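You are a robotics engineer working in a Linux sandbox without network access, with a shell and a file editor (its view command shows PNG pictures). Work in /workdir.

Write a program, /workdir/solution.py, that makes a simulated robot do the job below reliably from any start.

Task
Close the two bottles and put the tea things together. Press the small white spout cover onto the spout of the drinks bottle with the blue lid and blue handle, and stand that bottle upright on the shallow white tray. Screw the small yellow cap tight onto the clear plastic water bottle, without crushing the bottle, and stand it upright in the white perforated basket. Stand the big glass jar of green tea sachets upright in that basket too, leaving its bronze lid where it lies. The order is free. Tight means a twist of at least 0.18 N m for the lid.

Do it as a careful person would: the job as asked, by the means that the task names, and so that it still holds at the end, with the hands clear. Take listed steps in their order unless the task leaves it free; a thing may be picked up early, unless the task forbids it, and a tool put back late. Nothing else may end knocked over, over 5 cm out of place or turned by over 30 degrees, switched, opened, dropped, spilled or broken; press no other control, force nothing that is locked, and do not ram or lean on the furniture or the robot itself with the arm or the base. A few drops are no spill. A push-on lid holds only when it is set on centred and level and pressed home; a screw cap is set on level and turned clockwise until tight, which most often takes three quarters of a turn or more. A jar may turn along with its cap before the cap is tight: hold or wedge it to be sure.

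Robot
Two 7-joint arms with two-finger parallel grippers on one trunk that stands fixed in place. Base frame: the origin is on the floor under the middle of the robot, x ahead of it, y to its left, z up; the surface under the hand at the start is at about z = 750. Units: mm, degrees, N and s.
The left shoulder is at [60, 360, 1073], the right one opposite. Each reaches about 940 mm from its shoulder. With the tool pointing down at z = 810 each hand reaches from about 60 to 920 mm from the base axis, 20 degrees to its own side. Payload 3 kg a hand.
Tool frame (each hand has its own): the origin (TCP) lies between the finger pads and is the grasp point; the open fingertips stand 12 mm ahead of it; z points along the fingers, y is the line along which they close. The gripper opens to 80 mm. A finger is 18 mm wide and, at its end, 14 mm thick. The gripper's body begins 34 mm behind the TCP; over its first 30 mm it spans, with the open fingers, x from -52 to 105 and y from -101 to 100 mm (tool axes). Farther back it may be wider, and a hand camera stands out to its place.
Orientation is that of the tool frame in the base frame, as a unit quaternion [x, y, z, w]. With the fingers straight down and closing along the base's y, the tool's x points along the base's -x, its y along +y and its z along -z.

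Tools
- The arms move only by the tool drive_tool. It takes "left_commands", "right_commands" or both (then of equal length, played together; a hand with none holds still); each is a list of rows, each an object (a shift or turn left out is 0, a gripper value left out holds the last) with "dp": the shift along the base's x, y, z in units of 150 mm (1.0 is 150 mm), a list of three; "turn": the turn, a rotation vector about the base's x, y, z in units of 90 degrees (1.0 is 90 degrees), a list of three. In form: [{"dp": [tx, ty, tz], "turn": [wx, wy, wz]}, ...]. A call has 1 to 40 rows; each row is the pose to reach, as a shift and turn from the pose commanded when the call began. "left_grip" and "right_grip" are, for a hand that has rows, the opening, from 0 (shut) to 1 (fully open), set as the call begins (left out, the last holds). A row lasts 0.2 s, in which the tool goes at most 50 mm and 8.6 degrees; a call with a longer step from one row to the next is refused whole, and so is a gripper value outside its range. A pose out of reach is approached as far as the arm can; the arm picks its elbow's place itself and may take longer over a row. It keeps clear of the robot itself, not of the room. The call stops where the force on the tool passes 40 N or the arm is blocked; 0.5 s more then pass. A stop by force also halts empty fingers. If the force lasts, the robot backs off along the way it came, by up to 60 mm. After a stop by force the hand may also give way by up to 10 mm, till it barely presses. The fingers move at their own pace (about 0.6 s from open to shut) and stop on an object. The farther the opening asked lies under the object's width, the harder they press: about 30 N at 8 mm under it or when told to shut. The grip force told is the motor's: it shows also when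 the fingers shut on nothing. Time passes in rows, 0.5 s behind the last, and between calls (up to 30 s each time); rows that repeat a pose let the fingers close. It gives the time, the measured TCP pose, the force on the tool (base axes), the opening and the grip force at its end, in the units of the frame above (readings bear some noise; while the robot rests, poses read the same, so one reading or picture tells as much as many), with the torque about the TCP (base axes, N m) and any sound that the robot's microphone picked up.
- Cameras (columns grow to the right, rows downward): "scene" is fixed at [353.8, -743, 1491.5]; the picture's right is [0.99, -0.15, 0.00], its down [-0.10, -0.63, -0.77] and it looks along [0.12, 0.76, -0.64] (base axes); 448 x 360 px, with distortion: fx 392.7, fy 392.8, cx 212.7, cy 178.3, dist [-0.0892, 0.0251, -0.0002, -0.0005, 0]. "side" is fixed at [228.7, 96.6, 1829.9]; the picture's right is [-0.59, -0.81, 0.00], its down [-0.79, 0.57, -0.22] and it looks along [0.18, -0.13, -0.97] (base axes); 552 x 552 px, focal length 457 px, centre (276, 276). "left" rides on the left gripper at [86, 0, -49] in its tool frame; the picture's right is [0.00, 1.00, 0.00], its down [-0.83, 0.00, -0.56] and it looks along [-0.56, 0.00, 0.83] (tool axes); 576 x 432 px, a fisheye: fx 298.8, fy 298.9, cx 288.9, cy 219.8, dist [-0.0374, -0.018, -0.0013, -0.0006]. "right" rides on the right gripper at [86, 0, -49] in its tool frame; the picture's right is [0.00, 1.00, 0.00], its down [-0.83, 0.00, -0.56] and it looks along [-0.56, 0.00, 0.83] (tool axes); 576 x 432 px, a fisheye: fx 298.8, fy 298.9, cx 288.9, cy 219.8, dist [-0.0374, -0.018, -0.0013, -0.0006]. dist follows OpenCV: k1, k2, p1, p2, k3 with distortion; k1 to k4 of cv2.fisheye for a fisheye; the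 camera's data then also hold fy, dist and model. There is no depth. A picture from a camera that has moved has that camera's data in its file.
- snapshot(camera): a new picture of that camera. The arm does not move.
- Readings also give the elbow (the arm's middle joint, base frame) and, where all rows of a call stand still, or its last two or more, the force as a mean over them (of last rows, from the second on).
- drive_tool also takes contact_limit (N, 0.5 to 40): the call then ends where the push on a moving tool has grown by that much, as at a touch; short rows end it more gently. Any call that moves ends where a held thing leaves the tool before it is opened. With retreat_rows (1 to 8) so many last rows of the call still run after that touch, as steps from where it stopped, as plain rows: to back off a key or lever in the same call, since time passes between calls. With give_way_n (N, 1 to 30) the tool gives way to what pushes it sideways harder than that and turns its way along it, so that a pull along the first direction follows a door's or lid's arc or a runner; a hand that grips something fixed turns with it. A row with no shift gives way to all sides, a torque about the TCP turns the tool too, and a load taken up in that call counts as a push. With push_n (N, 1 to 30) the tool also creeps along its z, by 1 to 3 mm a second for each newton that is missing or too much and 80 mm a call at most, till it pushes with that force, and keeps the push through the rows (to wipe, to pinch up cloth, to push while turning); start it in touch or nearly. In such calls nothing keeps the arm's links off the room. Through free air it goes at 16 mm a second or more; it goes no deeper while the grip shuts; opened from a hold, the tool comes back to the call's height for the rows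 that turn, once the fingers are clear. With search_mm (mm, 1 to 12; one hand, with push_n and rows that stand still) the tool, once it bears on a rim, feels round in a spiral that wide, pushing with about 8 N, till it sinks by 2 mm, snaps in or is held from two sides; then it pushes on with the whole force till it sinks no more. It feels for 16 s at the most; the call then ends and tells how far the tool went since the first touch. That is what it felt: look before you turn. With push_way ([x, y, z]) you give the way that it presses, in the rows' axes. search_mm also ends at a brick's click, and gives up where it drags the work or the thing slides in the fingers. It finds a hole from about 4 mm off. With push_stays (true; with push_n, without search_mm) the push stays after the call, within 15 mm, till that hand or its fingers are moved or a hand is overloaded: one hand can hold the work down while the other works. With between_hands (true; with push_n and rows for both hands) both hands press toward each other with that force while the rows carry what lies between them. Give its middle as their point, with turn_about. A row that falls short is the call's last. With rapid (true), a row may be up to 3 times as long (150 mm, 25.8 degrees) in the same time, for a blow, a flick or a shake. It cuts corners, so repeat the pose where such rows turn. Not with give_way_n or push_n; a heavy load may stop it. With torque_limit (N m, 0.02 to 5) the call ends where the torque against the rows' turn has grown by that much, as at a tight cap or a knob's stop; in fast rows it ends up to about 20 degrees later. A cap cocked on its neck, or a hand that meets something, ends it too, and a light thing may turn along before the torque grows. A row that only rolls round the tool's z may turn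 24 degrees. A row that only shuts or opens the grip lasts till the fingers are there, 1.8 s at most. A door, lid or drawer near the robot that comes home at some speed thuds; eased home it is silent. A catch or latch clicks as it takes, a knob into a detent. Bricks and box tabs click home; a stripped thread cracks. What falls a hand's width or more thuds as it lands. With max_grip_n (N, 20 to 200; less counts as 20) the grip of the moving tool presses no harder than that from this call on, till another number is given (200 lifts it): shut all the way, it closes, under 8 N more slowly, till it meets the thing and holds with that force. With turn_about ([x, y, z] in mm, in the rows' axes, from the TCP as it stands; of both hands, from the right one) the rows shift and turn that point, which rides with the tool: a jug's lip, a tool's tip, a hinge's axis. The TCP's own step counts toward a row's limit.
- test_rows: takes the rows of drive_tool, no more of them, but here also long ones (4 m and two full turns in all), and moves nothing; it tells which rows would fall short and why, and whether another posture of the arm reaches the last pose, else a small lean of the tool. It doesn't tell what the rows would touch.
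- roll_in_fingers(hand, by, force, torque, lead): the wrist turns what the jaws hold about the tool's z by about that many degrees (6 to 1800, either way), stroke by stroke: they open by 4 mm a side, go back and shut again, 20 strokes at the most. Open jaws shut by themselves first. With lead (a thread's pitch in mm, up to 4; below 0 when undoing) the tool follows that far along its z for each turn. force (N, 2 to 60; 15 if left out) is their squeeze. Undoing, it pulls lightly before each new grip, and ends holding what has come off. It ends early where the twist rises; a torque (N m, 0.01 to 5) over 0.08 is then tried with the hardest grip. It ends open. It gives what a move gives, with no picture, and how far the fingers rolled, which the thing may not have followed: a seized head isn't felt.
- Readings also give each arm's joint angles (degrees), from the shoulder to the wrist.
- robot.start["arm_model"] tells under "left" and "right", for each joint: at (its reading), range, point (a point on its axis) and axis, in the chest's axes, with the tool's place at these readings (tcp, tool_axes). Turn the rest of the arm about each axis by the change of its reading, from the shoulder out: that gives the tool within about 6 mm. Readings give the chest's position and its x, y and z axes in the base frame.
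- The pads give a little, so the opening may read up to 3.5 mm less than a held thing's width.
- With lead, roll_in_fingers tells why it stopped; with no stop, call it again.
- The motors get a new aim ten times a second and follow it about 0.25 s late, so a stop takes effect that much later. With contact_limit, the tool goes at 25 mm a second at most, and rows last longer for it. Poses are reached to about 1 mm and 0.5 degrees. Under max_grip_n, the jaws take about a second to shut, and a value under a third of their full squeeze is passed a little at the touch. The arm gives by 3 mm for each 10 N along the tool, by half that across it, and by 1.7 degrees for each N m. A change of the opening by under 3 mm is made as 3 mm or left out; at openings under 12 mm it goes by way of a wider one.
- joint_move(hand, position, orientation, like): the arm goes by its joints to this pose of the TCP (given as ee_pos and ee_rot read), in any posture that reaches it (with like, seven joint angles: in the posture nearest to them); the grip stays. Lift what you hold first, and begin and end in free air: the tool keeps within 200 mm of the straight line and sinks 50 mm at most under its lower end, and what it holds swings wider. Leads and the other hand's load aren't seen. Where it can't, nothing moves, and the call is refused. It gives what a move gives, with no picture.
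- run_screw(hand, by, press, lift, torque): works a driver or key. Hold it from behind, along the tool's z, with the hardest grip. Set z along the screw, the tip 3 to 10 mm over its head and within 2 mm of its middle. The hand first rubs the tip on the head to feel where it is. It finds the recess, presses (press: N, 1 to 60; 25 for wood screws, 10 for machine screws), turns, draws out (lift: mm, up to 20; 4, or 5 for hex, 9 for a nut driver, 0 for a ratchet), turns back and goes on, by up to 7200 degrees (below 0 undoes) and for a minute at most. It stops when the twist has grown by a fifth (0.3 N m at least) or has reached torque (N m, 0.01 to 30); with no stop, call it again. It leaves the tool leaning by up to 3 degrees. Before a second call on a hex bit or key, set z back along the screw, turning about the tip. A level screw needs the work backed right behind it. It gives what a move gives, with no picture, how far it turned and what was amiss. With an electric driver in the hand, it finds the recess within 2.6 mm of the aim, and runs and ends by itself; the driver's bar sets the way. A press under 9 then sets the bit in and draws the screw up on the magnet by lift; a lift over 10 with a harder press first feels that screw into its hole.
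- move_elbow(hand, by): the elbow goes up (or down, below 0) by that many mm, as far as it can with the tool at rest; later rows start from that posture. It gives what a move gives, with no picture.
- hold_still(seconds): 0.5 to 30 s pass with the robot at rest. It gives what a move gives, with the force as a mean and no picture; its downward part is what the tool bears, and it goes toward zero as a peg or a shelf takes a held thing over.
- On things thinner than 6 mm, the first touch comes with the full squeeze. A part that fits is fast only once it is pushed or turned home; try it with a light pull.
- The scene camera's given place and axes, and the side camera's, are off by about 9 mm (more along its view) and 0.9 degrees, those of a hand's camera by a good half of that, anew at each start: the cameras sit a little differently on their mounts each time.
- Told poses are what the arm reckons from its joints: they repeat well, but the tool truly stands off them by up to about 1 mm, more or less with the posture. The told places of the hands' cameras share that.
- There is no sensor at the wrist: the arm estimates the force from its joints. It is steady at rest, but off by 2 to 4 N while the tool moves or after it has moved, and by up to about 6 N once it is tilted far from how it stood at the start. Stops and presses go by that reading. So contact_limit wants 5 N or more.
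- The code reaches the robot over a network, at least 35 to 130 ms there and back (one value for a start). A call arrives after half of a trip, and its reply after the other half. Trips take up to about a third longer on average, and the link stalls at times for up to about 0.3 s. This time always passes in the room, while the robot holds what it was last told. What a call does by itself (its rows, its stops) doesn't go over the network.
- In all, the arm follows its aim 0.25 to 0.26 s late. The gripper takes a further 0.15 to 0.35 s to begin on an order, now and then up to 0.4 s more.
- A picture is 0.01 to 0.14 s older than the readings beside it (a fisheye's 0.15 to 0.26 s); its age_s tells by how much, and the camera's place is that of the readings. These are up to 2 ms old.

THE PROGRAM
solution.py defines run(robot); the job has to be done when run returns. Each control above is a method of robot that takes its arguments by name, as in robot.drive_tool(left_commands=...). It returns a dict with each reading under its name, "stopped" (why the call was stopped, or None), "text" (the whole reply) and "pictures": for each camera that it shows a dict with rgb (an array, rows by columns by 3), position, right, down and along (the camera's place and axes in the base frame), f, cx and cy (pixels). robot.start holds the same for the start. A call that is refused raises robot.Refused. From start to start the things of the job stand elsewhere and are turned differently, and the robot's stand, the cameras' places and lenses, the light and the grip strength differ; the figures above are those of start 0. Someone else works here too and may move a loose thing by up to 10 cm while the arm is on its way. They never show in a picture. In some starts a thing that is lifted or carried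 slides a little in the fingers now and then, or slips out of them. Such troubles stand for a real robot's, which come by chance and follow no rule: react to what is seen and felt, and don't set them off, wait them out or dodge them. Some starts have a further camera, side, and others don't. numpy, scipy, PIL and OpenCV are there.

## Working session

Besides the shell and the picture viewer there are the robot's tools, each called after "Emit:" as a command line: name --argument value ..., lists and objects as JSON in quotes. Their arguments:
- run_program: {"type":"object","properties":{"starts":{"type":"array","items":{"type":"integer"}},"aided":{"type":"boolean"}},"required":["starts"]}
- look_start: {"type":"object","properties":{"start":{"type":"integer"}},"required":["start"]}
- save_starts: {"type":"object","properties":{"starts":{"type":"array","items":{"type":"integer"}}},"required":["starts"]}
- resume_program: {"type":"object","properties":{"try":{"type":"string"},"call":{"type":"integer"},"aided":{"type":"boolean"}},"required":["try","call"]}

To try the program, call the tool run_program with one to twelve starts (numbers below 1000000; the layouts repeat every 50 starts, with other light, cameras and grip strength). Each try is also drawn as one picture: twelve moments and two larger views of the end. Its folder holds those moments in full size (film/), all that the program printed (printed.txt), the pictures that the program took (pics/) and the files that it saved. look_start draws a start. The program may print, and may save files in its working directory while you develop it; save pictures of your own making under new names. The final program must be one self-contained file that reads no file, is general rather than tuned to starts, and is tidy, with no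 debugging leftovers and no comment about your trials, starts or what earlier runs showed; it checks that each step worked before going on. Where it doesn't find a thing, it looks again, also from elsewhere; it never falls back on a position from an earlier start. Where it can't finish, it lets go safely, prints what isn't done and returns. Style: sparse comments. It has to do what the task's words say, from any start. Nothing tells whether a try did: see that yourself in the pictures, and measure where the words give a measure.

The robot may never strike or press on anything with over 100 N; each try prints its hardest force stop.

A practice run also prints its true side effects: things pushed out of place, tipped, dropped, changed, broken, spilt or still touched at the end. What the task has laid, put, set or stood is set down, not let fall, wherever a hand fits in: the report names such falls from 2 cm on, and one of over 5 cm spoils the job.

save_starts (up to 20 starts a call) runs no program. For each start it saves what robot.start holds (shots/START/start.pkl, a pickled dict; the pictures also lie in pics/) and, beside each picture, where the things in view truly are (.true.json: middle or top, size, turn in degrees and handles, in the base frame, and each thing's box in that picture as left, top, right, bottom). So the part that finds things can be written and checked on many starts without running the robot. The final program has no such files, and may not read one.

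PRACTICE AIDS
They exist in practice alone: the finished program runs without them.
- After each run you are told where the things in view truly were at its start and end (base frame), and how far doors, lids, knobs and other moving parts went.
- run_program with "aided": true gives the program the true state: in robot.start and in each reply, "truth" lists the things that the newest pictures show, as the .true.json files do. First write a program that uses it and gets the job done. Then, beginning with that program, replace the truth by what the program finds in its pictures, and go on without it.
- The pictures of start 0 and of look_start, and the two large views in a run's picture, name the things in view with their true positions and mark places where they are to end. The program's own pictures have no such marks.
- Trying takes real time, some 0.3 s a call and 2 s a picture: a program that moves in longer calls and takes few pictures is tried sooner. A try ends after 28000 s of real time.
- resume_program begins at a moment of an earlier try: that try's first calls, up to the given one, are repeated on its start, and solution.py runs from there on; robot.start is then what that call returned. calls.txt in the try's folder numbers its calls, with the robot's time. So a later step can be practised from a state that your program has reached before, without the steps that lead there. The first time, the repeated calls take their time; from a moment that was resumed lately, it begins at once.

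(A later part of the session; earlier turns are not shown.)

```bash
cd /workdir && ls -la . src dev runs && cat src/10_geom.py
```

```text
.:
total 84
drwxr-xr-x  9 agent agent  4096 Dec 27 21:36 .
drwxr-xr-x 22 root  root   4096 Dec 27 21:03 ..
drwxr-xr-x  2 agent agent  4096 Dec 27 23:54 dev
drwxr-xr-x  2 agent agent  4096 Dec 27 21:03 pics
drwxr-xr-x 25 agent agent  4096 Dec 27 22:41 runs
drwxr-xr-x 32 agent agent  4096 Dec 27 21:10 shots
-rw-r--r--  1 agent agent 46296 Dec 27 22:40 solution.py
drwxr-xr-x  2 agent agent  4096 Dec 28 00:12 src
drwxr-xr-x  3 agent agent  4096 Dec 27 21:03 start0
drwxr-xr-x  2 agent agent  4096 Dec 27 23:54 view

dev:
total 148
drwxr-xr-x 2 agent agent 4096 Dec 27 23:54 .
drwxr-xr-x 9 agent agent 4096 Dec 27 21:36 ..
-rw-r--r-- 1 agent agent 2926 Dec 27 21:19 base.py
-rw-r--r-- 1 agent agent 4270 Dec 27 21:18 cal.py
-rw-r--r-- 1 agent agent 1690 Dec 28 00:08 data.py
-rw-r--r-- 1 agent agent 1150 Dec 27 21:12 e1.py
-rw-r--r-- 1 agent agent  707 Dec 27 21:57 e10.py
-rw-r--r-- 1 agent agent  625 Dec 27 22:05 e11.py
-rw-r--r-- 1 agent agent  414 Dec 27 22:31 e12.py
-rw-r--r-- 1 agent agent  612 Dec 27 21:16 e2.py
-rw-r--r-- 1 agent agent 2514 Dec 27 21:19 e3.py
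-rw-r--r-- 1 agent agent  717 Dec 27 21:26 e4.py
-rw-r--r-- 1 agent agent 2209 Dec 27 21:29 e5.py
-rw-r--r-- 1 agent agent 2473 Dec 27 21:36 e6.py
-rw-r--r-- 1 agent agent 1957 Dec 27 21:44 e7.py
-rw-r--r-- 1 agent agent  866 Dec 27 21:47 e8.py
-rw-r--r-- 1 agent agent  924 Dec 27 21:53 e9.py
-rw-r--r-- 1 agent agent 2773 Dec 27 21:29 kin.py
-rwxr-xr-x 1 agent agent  255 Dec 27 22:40 lg.sh
-rw-r--r-- 1 agent agent 1173 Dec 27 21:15 meas.py
-rwxr-xr-x 1 agent agent  133 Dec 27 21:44 mk.sh
-rw-r--r-- 1 agent agent  857 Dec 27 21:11 mont.py
-rw-r--r-- 1 agent agent  526 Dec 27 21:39 off.py
-rw-r--r-- 1 agent agent  756 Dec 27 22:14 plan0.py
-rw-r--r-- 1 agent agent 3334 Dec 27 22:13 prelude.py
-rw-r--r-- 1 agent agent 1071 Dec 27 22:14 setup0.py
-rw-r--r-- 1 agent agent 4318 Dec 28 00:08 shapes.py
-rw-r--r-- 1 agent agent  306 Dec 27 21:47 show.py
-rw-r--r-- 1 agent agent  904 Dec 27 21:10 summ.py
-rw-r--r-- 1 agent agent  386 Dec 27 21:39 t1.py
-rw-r--r-- 1 agent agent 1253 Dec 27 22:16 t2.py
-rw-r--r-- 1 agent agent  280 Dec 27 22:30 t3.py
-rw-r--r-- 1 agent agent  326 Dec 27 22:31 t4.py
-rw-r--r-- 1 agent agent 1621 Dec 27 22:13 teyes.py
-rw-r--r-- 1 agent agent 3916 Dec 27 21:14 vis0.py

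runs:
total 100
drwxr-xr-x 25 agent agent 4096 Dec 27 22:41 .
drwxr-xr-x  9 agent agent 4096 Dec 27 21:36 ..
drwxr-xr-x  4 agent agent 4096 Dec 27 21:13 003_start0
drwxr-xr-x  4 agent agent 4096 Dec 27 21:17 004_start17
drwxr-xr-x  4 agent agent 4096 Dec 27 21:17 004_start5
drwxr-xr-x  4 agent agent 4096 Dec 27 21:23 005_start0
drwxr-xr-x  4 agent agent 4096 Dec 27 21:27 006_start0
drwxr-xr-x  4 agent agent 4096 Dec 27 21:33 007_start0
drwxr-xr-x  4 agent agent 4096 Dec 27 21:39 008_start0
drwxr-xr-x  4 agent agent 4096 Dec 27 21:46 009_start0
drwxr-xr-x  4 agent agent 4096 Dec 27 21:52 010_start0
drwxr-xr-x  4 agent agent 4096 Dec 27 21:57 011_start0
drwxr-xr-x  4 agent agent 4096 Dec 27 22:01 012_start0
drwxr-xr-x  4 agent agent 4096 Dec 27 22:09 013_start0
drwxr-xr-x  4 agent agent 4096 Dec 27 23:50 014_start0
drwxr-xr-x  4 agent agent 4096 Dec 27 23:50 014_start17
drwxr-xr-x  3 agent agent 4096 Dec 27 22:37 015_start0
drwxr-xr-x  4 agent agent 4096 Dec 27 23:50 016_start1
drwxr-xr-x  4 agent agent 4096 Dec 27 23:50 016_start2
drwxr-xr-x  4 agent agent 4096 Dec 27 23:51 016_start3
drwxr-xr-x  4 agent agent 4096 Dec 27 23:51 016_start4
drwxr-xr-x  4 agent agent 4096 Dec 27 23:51 016_start5
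drwxr-xr-x  4 agent agent 4096 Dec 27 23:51 016_start6
drwxr-xr-x  4 agent agent 4096 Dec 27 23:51 016_start7
drwxr-xr-x  4 agent agent 4096 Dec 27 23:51 016_start8

src:
total 72
drwxr-xr-x 2 agent agent  4096 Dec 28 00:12 .
drwxr-xr-x 9 agent agent  4096 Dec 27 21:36 ..
-rw-r--r-- 1 agent agent 10280 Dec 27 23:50 10_geom.py
-rw-r--r-- 1 agent agent 14318 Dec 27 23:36 20_rig.py
-rw-r--r-- 1 agent agent  3983 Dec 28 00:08 25_view.py
-rw-r--r-- 1 agent agent  4061 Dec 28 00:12 27_outline.py
-rw-r--r-- 1 agent agent  4079 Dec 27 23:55 28_calib.py
-rw-r--r-- 1 agent agent  3445 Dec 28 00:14 30_eyes.py
-rw-r--r-- 1 agent agent 17537 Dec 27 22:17 40_job.py
"""Close the two bottles and put the tea things together. Units: mm, degrees, N.

A hand pose is [x, y, z, heading, lean]: the tool leans from straight down toward
its heading, so the line along which the fingers close always stays level.
"""
from contextlib import suppress
from itertools import combinations

import cv2
import numpy as np
from scipy.optimize import least_squares, minimize
from scipy.sparse import csr_matrix
from scipy.sparse.csgraph import dijkstra
from scipy.spatial import cKDTree
from scipy.spatial.transform import Rotation

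TABLE = 750.0
HANDS = ("left", "right")
SIDE = {"left": 1, "right": -1}
OTHER = {"left": "right", "right": "left"}
UP = np.array([0.0, 0, 1, 0, 0])

# Upright things as stacks of (radius, height of the top).
ROUND = {
    "water": [(33, 145), (26, 170), (17, 216)],
    "jar": [(63, 162), (51, 175), (42, 200)],
    "blue": [(43, 172), (20, 194)],
    "cap": [(16, 13)],
    "cover": [(12, 31)],
}
# Open containers as (length, width, height of the rim, height of the floor).
BOXES = {"basket": (287, 199, 81, 3), "tray": (170, 110, 22, 4)}
JAR_RIM = 39.0
RING_Z, MOUTH_Z = 199.5, 213.0
LID_Z, SPOUT_Z = 171.0, 193.0

# Room to leave for the clutter round the work area, from the table's near left corner:
# (x from, x to, y from, y to, height of the underside, height of the top).
CLUTTER = [
    (365, 900, -105, 300, 0, 155),
    (530, 900, -102, 300, 0, 290),
    (620, 900, -125, 300, 0, 290),
    (385, 900, -10, 300, 0, 545),
    (365, 740, -115, 300, 510, 565),
    (670, 900, -460, -125, 0, 125),
    (290, 900, -1300, -880, 0, 160),
    (300, 900, -1300, -880, 0, 420),
    (855, 1000, -1500, 500, 0, 1000),
]


class Setback(Exception):
    """A step didn't go as planned and has to be tried afresh."""


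def unit(v):
    return v / np.linalg.norm(v, axis=-1, keepdims=True)


def heading(angle):
    a = np.radians(angle)
    return np.stack([np.cos(a), np.sin(a)], -1)


def turned(xy, angle):
    c, s = np.moveaxis(heading(angle), -1, 0)
    x, y = np.moveaxis(np.asarray(xy, float), -1, 0)
    return np.stack([c * x - s * y, s * x + c * y], -1)


def wrap(angle, period=360.0):
    return (angle + period / 2) % period - period / 2


def tool_axes(pose):
    ca, sa = np.moveaxis(heading(pose[..., 3]), -1, 0)
    ct, st = np.moveaxis(heading(pose[..., 4]), -1, 0)
    rows = [[-ca * ct, -sa, ca * st], [-sa * ct, ca, sa * st], [-st, 0 * st, -ct]]
    return np.stack([np.stack(r, -1) for r in rows], -2)


def make_pose(xy, z, az, lean=0.0):
    xy = np.asarray(xy, float)
    return np.stack(np.broadcast_arrays(xy[..., 0], xy[..., 1], z, az, lean), -1).astype(float)


def mesh(*axes):
    return np.stack(np.meshgrid(*axes, indexing="ij"), -1).reshape(-1, len(axes)).astype(float)


def sample_path(points, step, turn):
    out = []
    for a, b in zip(points[:-1], points[1:]):
        n = max(1, int(np.ceil(max(np.linalg.norm((b - a)[:3]) / step, np.linalg.norm((b - a)[3:]) / turn))))
        out.extend(a + (b - a) * k / n for k in range(1, n + 1))
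    return np.array(out)


# Balls (x, y, z, radius) that cover the hand, in the tool frame.
HAND_BALLS = np.array(
    [(0, y, z, r) for y in (-80, -40, 0, 40, 80) for z, r in ((-56, 25), (-86, 30))]
    + [(91, 0, -65, 21), (55, 0, -80, 12), (-40, 0, -60, 21), (0, 0, -132, 48)]
    + [(x, y, -135, 26) for x in (-20, 20) for y in (-70, 70)], float)


def finger_balls(gap):
    return np.array([(0, s * (gap / 2 + y), z, r) for s in (-1, 1) for y, z, r in ((7, 3, 10), (16, -21, 13))])


def place_balls(poses, balls):
    return poses[..., None, :3] + np.einsum("...ij,bj->...bi", tool_axes(poses), balls[:, :3])


class Arm:
    """Kinematics of one arm and balls that cover its links."""

    def __init__(self, model, chest):
        self.rest = np.radians(model["at"])
        self.low, self.high = np.radians(model["range"]).T
        self.points = np.array(model["point"], float) + chest
        self.axes = unit(np.array(model["axis"], float))
        self.tcp = np.array(model["tcp"], float) + chest
        self.tool = Rotation.from_matrix(np.array(model["tool_axes"]).T).as_matrix()
        self.cross = np.cross(np.eye(3), self.axes[:, None])
        shoulder, _, upper, elbow, wrist = self.points[:5]
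        hinge, inward = (a * np.sign(-a[1] * shoulder[1]) for a in self.axes[[3, 5]])
        fore = self.axes[4] * np.sign(self.axes[4] @ (wrist - elbow))
        balls = [(2, shoulder + (upper - shoulder) * k, 66) for k in (0.3, 0.55, 0.8)]
        balls += [(3, elbow + hinge * k, 62) for k in (-55, 0, 55)]
        balls += [(4, wrist - fore * k + inward * s, r) for k, s, r in
                  ((300, 0, 62), (240, 0, 62), (180, 45, 52), (125, 88, 36), (70, 88, 38), (0, 70, 60))]
        balls += [(5, wrist, 58)]
        balls += [(5, self.tcp - self.tool[:, 2] * k, r) for k, r in ((255, 50), (215, 54), (170, 48))]
        balls += [(6, self.tcp + self.tool @ b[:3], b[3]) for b in HAND_BALLS]
        self.link, self.centres, self.radii = (np.array(c) for c in zip(*balls))

    def frames(self, q):
        d = (q - self.rest)[..., None, None]
        joint = np.eye(3) + np.sin(d) * self.cross + (1 - np.cos(d)) * (self.cross @ self.cross)
        rot, shift = np.empty(joint.shape), np.empty(joint.shape[:-1])
        r, t = np.eye(3), np.zeros(3)
        for i, p in enumerate(self.points):
            j = joint[..., i, :, :]
            t = t + (r @ (p - j @ p)[..., None])[..., 0]
            r = r @ j
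            rot[..., i, :, :], shift[..., i, :] = r, t
        return rot, shift

    def balls(self, q):
        rot, shift = self.frames(q)
        return (rot[..., self.link, :, :] @ self.centres[..., None])[..., 0] + shift[..., self.link, :]

    def solve(self, poses, q, rounds=12):
        """Joint angles near q for each pose, and how far each falls short."""
        goal = tool_axes(poses)
        q = np.array(np.broadcast_to(q, (len(poses), 7)))
        for k in range(rounds + 1):
            rot, shift = self.frames(q)
            tcp = rot[:, 6] @ self.tcp + shift[:, 6]
            twist = Rotation.from_matrix(goal @ (rot[:, 6] @ self.tool).transpose(0, 2, 1)).as_rotvec()
            error = np.c_[poses[:, :3] - tcp, 300 * twist]
            short = np.linalg.norm(error, axis=1)
            if k == rounds or short.max() < 0.5:
                return q, short
            axes = (rot @ self.axes[..., None])[..., 0]
            points = (rot @ self.points[..., None])[..., 0] + shift
            jac = np.concatenate([np.cross(axes, tcp[:, None] - points), 300 * axes], 2)
            eased = jac * np.clip(np.minimum(q - self.low, self.high - q) / 0.25, 0.05, 1)[..., None]
            error *= np.minimum(1, 120 / (short + 1e-9))[:, None]
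            step = eased @ np.linalg.solve(jac.transpose(0, 2, 1) @ eased + 400 * np.eye(6), error[..., None])
            q = np.clip(q + step[..., 0], self.low, self.high)

    def strain(self, q):
        """0 for an easy posture, 1 at full stretch or at a joint's end."""
        spare = np.degrees(np.minimum(q - self.low, self.high - q)).min(-1)
        return np.maximum(np.clip((60 - np.degrees(q[..., 3])) / 28, 0, 2), np.clip((24 - spare) / 20, 0, 2))


class Thing:
    """Where something stands; `grip` is the point it is taken by, from its axis."""

    def __init__(self, name, xy, yaw=0.0, foot=TABLE, grip=(0.0, 0.0)):
        self.name, self.yaw, self.foot = name, float(yaw), float(foot)
        self.xy, self.grip = np.array(xy, float), np.array(grip, float)

    def columns(self):
        """Upright cylinders (x, y, radius, top) round the thing."""
        out = [(*self.xy, r, self.foot + h) for r, h in ROUND[self.name]]
        if self.name == "blue":
            out.append((*(self.xy + 64 * heading(self.yaw)), 22, self.foot + 155))
        return out

    def local(self, xy):
        return turned(np.asarray(xy) - self.xy, -self.yaw)


class Solids:
    """Upright rounded boxes: (x, y, yaw, half length, half width, rounding, bottom, top)."""

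    def __init__(self, rows):
        rows = np.array(rows, float).reshape(-1, 8)
        self.x, self.y, yaw, self.hx, self.hy, self.rounding, self.bottom, self.top = rows.T
        self.cos, self.sin = heading(yaw).T

    def plan_distance(self, xy):
        dx, dy = xy[..., :1] - self.x, xy[..., 1:2] - self.y
        u = np.abs(self.cos * dx + self.sin * dy) - self.hx
        v = np.abs(self.cos * dy - self.sin * dx) - self.hy
        return np.hypot(np.maximum(u, 0), np.maximum(v, 0)) + np.minimum(np.maximum(u, v), 0) - self.rounding

    def gap(self, centres, radii):
        """Least distance from each set of balls to the solids."""
        d = self.plan_distance(centres)
        h = np.maximum(centres[..., 2:] - self.top, self.bottom - centres[..., 2:])
        dist = np.hypot(np.maximum(d, 0), np.maximum(h, 0)) + np.minimum(np.maximum(d, h), 0)
        return (dist.min(-1) - radii).min(-1)


class World:
    """What is known of the table and the things on it."""

    def __init__(self):
        self.things = {}
        self.corner = None
        self.litter = []

    def solids(self, without=(), extra=()):
        rows = []
        for t in [t for t in self.things.values() if t.name not in without] + list(extra):
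            if t.name in BOXES:
                length, width, height, _ = BOXES[t.name]
                rows.append((*t.xy, t.yaw, length / 2 - 15, width / 2 - 15, 15, 0, TABLE + height))
            else:
                rows += [(x, y, 0, 0, 0, r, 0, top) for x, y, r, top in t.columns()]
        if self.corner is not None:
            cx, cy = self.corner
            rows += [(cx + (x0 + x1) / 2, cy + (y0 + y1) / 2, 0, (x1 - x0) / 2, (y1 - y0) / 2, 0,
                      TABLE + z0, TABLE + z1) for x0, x1, y0, y1, z0, z1 in CLUTTER]
        return Solids(rows + self.litter + [(0, 0, 0, 0, 0, 0, -1, 0)])

    def free_spots(self, radius, without=(), step=25):
        """Places on the bare table with room for a thing of this radius, and the room to spare."""
        cx, cy = self.corner
        spots = mesh(np.arange(cx + radius + 50, cx + 650, step), np.arange(cy - 850, cy - radius - 50, step))
        spare = self.solids(without).plan_distance(spots).min(-1) - radius
        return spots[spare > 20], spare[spare > 20]
```

```bash
cd /workdir && cat src/20_rig.py
```

```text
CELL = 12.0
CELLS = mesh(np.arange(170, 1070, CELL), np.arange(-620, 560, CELL))
LINKS = cKDTree(CELLS).query_pairs(2.3 * CELL, output_type="ndarray").T


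def cheapest_path(toll, start, goal):
    """A smooth line over the cells from start to goal for the least toll."""
    a, b = LINKS
    weights = np.linalg.norm(CELLS[a] - CELLS[b], axis=1) * (toll[a] + toll[b]) / 2
    first, last = (np.linalg.norm(CELLS - p, axis=1).argmin() for p in (start, goal))
    graph = csr_matrix((weights, (a, b)), (len(CELLS),) * 2)
    cost, toward = dijkstra(graph, directed=False, indices=last, return_predecessors=True)
    cells = [first]
    while cells[-1] != last:
        cells.append(toward[cells[-1]])
    xy = np.r_[[start], CELLS[cells[1:-1]].reshape(-1, 2), [goal]]
    xy = np.stack([np.interp(np.arange(0, len(xy) - 0.9, 0.5), np.arange(len(xy)), c) for c in xy.T], 1)
    for _ in range(8):
        xy[1:-1] = (xy[:-2] + 2 * xy[1:-1] + xy[2:]) / 4
    return xy, cost[first]


class Rig:
    """Moves the arms, keeping them clear of the known things and of each other."""

    MARGIN = 10.0

    def __init__(self, robot, world):
        self.robot, self.world = robot, world
        self.state = robot.start
        chest = np.array(robot.start["chest position"], float)
        self.arms = {h: Arm(robot.start["arm_model"][h], chest) for h in HANDS}
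        self.az = {h: 0.0 for h in HANDS}
        self.home = {h: make_pose((430, 250 * SIDE[h]), 1130, 0) for h in HANDS}
        self.parked = {h: make_pose((260, 530 * SIDE[h]), 1150, 0) for h in HANDS}
        self.home_q = {h: self.follow(h, [self.home[h]])[0][-1] for h in HANDS}

    def pose(self, hand):
        axes = Rotation.from_quat(self.state[hand + "_ee_rot"]).as_matrix()
        az = np.degrees(np.arctan2(-axes[0, 1], axes[1, 1]))
        lean = np.degrees(np.arctan2(-axes[2, 0], -axes[2, 2]))
        return np.r_[self.state[hand + "_ee_pos"], self.az[hand] + wrap(az - self.az[hand]), lean]

    def joints(self, hand):
        return np.radians(self.state[hand + "_joint angles"])

    def gap(self, hand):
        return self.state[hand + "_finger_gap"]

    def force(self, hand):
        return np.array(self.state[hand + "_wrist_force"], float)

    def twist(self, hand):
        return self.state[hand + "_moment"][2]

    def heard(self):
        return " ".join(line for line in self.state["text"].splitlines() if line.startswith("heard"))

    def call(self, control, **args):
        self.state = getattr(self.robot, control)(**args)
        for hand in HANDS:
            self.az[hand] = self.pose(hand)[3]
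        return self.state

    def drive(self, hand, poses, gap=None, **options):
        """Play the poses as rows; returns why it stopped, or None."""
        poses = np.asarray(poses, float)
        while len(poses):
            now = self.pose(hand)
            n = min(40, np.argmax(np.r_[np.abs(poses[:, 3] - now[3]), 999] > 150))
            back = Rotation.from_quat(self.state[hand + "_ee_rot"]).inv()
            turns = (Rotation.from_matrix(tool_axes(poses[:n])) * back).as_rotvec(degrees=True)
            rows = [{"dp": ((p[:3] - now[:3]) / 150).tolist(), "turn": (t / 90).tolist()}
                    for p, t in zip(poses, turns)]
            args = {hand + "_commands": rows}
            if gap is not None:
                args[hand + "_grip"] = float(np.clip(gap / 80, 0, 1))
            stopped = self.call("drive_tool", **args, **options)["stopped"]
            if stopped:
                return stopped
            poses = poses[n:]
        return None

    def stay(self, hand, rows, gap=None, **options):
        args = {} if gap is None else {hand + "_grip": float(np.clip(gap / 80, 0, 1))}
        return self.call("drive_tool", **{hand + "_commands": [{"dp": [0, 0, 0]}] * rows}, **args, **options)

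    def grip(self, hand, gap, **options):
        self.stay(hand, 5, gap, **options)
        return self.gap(hand)

    def move(self, hand, points, gap=None, step=40.0, turn=7.5, within=2.0):
        """Go through the points in free air, and make up what the last one is missed by."""
        points = list(np.atleast_2d(points))
        for _ in range(4):
            path = sample_path([self.pose(hand)] + points, step, turn)
            stopped = self.drive(hand, np.r_[path, path[-1:]], gap)
            if stopped:
                raise Setback(f"the {hand} arm was stopped on its way: {stopped}")
            points = points[-1:]
            miss = self.pose(hand) - points[0]
            if np.linalg.norm(miss[:3]) < within and np.abs(miss[3:]).max() < 1.0:
                return
        if np.linalg.norm(miss[:3]) > 6 or np.abs(miss[3:]).max() > 3:
            raise Setback(f"the {hand} arm fell short")

    def feel(self, hand, goal, limit=7.0, step=5.0):
        """Move slowly; True if something was touched before the goal."""
        path = sample_path([self.pose(hand), goal], step, 4)
        return bool(self.drive(hand, path, contact_limit=limit))

    def follow(self, hand, points, start=None, q=None):
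        """The postures that the arm would pass through, the poses, and whether all are in reach."""
        arm = self.arms[hand]
        path = sample_path([self.pose(hand) if start is None else start] + list(points), 30, 10)
        q, out, ok = self.joints(hand) if q is None else q, [], True
        for pose in path:
            q, short = arm.solve(pose[None], q)
            out.append(q[0])
            ok = ok and short[0] < 2 and arm.strain(q[0]) < 1
            if not ok:
                break
        return np.array(out), path[:len(out)], ok

    def postures(self, hand, poses):
        """The posture for each pose as reached from home, and its strain."""
        arm, q, home = self.arms[hand], self.home_q[hand], self.home[hand]
        for k in np.linspace(0.125, 1, 8):
            between = home + (poses - home) * [k, k, k, min(1, 1.5 * k), k * k]
            q, short = arm.solve(between, q, 3 if k < 1 else 10)
        return q, np.where(short < 2, arm.strain(q), 9.0)

    def clearance(self, hand, q, poses, gap, target=None, solids=None, other=None):
        """Room round the arm in each posture; the fingers may come near the target."""
        arm, mate = self.arms[hand], self.arms[OTHER[hand]]
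        balls, fingers = arm.balls(q), finger_balls(gap)
        solids = solids or self.world.solids([target])
        room = np.minimum(solids.gap(balls, arm.radii), (balls[..., 2] - arm.radii).min(-1) - TABLE + 4)
        room = np.minimum(room, solids.gap(place_balls(poses, fingers), fingers[:, 3]) + 4)
        if target in self.world.things:
            own = Solids([(x, y, 0, 0, 0, r, 0, top) for x, y, r, top in self.world.things[target].columns()])
            room = np.minimum(room, own.gap(balls, arm.radii) + 12)
        theirs = mate.balls(self.joints(OTHER[hand]) if other is None else other)
        between = np.linalg.norm(balls[..., None, :] - theirs, axis=-1) - arm.radii[:, None] - mate.radii
        return np.minimum(room, between.min((-1, -2)) - 5)

    def rate(self, hand, poses, gap, rise=60.0, **context):
        """Cost of working at each pose and coming at it from above; inf where that can't be done."""
        arm = self.arms[hand]
        q, strain = self.postures(hand, poses)
        cost = np.full(len(poses), np.inf)
        ok = np.flatnonzero(strain < 0.9)
        if len(ok):
            q, poses, strain = q[ok], poses[ok], strain[ok]
            room = self.clearance(hand, q, poses, gap, **context)
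            for k in (0.5, 1):
                q, short = arm.solve(poses + UP * rise * k, q)
                strain = np.maximum(strain, np.where(short < 2, arm.strain(q), 9))
                room = np.minimum(room, self.clearance(hand, q, poses + UP * rise * k, gap, **context))
            cost[ok] = np.where((strain < 0.9) & (room > self.MARGIN),
                                3 * strain ** 2 + 3 * np.clip(1 - (room - self.MARGIN) / 30, 0, 1) ** 2, np.inf)
        return cost

    def routes(self, hand, start, goal):
        """Ways from start to goal, the plain ones first."""
        yield [goal]
        for z in (max(start[2], goal[2]), 1020, 1070, 1130):
            a, b = (np.r_[p[:2], max(z, p[2]), p[3:]] for p in (start, goal))
            yield [a, b, goal]
        yield [a, self.home[hand], b, goal]
        rng, detours = np.random.default_rng(0), []
        for _ in range(150):
            a, b = (p + UP * rng.uniform(0, 60) + np.r_[-rng.uniform(0, 130) * tool_axes(p)[:, 2], 0, 0]
                    * (p[2] < 1120) for p in (start, goal))
            x, y, z, turn, lean = rng.uniform((330, 0, 1050, -0.3, -0.5), (600, 520, 1140, 1.3, 1))
            hub = make_pose((x, y * SIDE[hand]), z, start[3] + np.clip(turn, 0, 1) * (goal[3] - start[3]),
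                            max(lean, 0) * (start[4] + goal[4]))
            detours.append([a, hub, b, goal])
        yield from sorted(detours, key=lambda route: np.linalg.norm(np.diff([start] + route, axis=0), axis=1).sum())

    def drift(self, hand, q, pose):
        """How far the shoulder and wrist are turned from their usual posture for this pose."""
        return np.degrees(np.abs(q - self.postures(hand, pose[None])[0][0]))[[0, 2, 4]].max()

    def travel(self, hand, goal, gap=None):
        """Go to the goal by a clear route, if possible one that ends in the usual posture."""
        start, width = self.pose(hand), max(self.gap(hand), gap or 0)
        here = self.clearance(hand, self.joints(hand), start, width)
        allowed = max(45, self.drift(hand, self.joints(hand), start) + 10)
        best = (-np.inf, None)
        for count, route in enumerate(self.routes(hand, start, goal)):
            if best[0] >= 0 or (count > 50 and best[0] > -25):
                break
            q, path, ok = self.follow(hand, route)
            if not ok:
                continue
            room = self.clearance(hand, q, path, width)
            away = [np.linalg.norm((path - p) * [1, 1, 1, 2, 2], axis=1) for p in (start, goal)]
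            wanted = np.minimum(30, np.minimum(here - 2 + away[0] / 5, max(room[-1], self.MARGIN) - 3 + away[1] / 5))
            if (room > min(here - 2, 4)).all():
                score = min(0, (room - wanted).min()) - max(0, self.drift(hand, q[-1], goal) - allowed) / 5
                best = max(best, (score, route), key=lambda option: option[0])
        if best[1] is None:
            raise Setback(f"no clear way for the {hand} hand")
        self.move(hand, best[1], gap)

    def unwind(self, hand):
        """Undo the drift of the shoulder where the upper arm is upright, so that the tool stays put."""
        pose = make_pose((560, 130 * SIDE[hand]), 1130, 0)
        self.travel(hand, pose)
        self.call("move_elbow", hand=hand, by=400)
        usual = self.postures(hand, pose[None])[0][0]
        balls = self.arms[hand].balls(np.linspace(self.joints(hand), usual, 12))[:, -len(HAND_BALLS):]
        note('unwind', np.degrees(self.joints(hand)), np.abs(balls - balls[0]).max())  #D
        if np.abs(balls - balls[0]).max() < 45:
            self.call("joint_move", hand=hand, position=pose[:3].tolist(), orientation=[0, 1, 0, 0],
                      like=np.degrees(usual).tolist())

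    def park(self, hand):
        if np.abs(self.pose(hand) - self.parked[hand]).max() > 10:
            if self.drift(hand, self.joints(hand), self.pose(hand)) > 40:
                with suppress(Setback, self.robot.Refused):
                    self.unwind(hand)
            self.travel(hand, self.parked[hand])

    def carry_route(self, hand, name, start, goal, q=None):
        """A low way for the held thing, round tall things and over flat ones, and its cost."""
        thing, solids = self.world.things[name], self.world.solids([name])
        columns = np.array(thing.columns())[[0, -1] if name == "blue" else [0]]
        offsets = turned(columns[:, :2] - start[:2], -start[3])
        height = solids.top - TABLE
        low = height < 100

        def assess(xy):
            gone, left = (np.linalg.norm(xy - p[:2], axis=1) for p in (start, goal))
            az = start[3] + (goal[3] - start[3]) * np.clip(1.4 * gone / (gone + left + 1e-9) - 0.2, 0, 1)
            beside = np.min([solids.plan_distance(xy + turned(o, az)) - c[2] for o, c in zip(offsets, columns)], 0)
            lift = np.where((beside < 18) & low, height + 24, 19).max(1)
            poses = make_pose(xy, start[2] - (thing.foot - TABLE), az, start[4])
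            balls = place_balls(poses + UP * lift[:, None], HAND_BALLS)
            return poses, lift, np.minimum(beside[:, ~low].min(1), solids.gap(balls, HAND_BALLS[:, 3]))

        ends = np.array([start[:2], goal[:2]])
        least = min(12, assess(ends)[2].min() - 2)
        poses, lift, room = assess(CELLS)
        wrist = poses[:, :2] - 250 * np.sin(np.radians(start[4])) * heading(poses[:, 3])
        reach = np.linalg.norm(wrist - self.arms[hand].points[0, :2], axis=1)
        off_table = np.maximum(self.world.corner[0] + 60 - CELLS[:, 0], 0)
        toll = 1 + lift / 40 + 12 * np.clip(1 - room / 40, 0, 1) ** 2 + 500 * (room < least)
        toll += (np.maximum(np.abs(reach - 490) - 240, 0) + off_table) / 5
        xy, cost = cheapest_path(toll, *ends)
        poses, lift, room = assess(xy)
        along = np.r_[0, np.linalg.norm(np.diff(xy, axis=0), axis=1).cumsum()]
        poses[:, 2] += (lift - 1.5 * np.maximum(np.abs(along[:, None] - along) - 12, 0)).max(1)
        qs, path, ok = self.follow(hand, np.r_[poses[:-1:3], poses[-1:]], start, q)
        if ok and room.min() > least - 1 and self.clearance(hand, qs, path, 30, solids=solids).min() > 6:
            return poses, cost
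        return None, np.inf

    def glide(self, hand, poses, speed=22.0):
        """Follow the poses smoothly, speeding up and slowing down gently."""
        poses = np.r_[[self.pose(hand)], poses]
        along = np.r_[0, np.linalg.norm(np.diff(poses, axis=0) * [1, 1, 1, 4, 4], axis=1).cumsum()]
        marks, v = [0.0], 0.0
        while marks[-1] < along[-1]:
            v = min(speed, v + 4, np.sqrt(8 * (along[-1] - marks[-1])) + 1)
            marks.append(min(marks[-1] + v, along[-1]))
        return self.drive(hand, np.stack([np.interp(marks[1:] + marks[-1:], along, c) for c in poses.T], 1))
```

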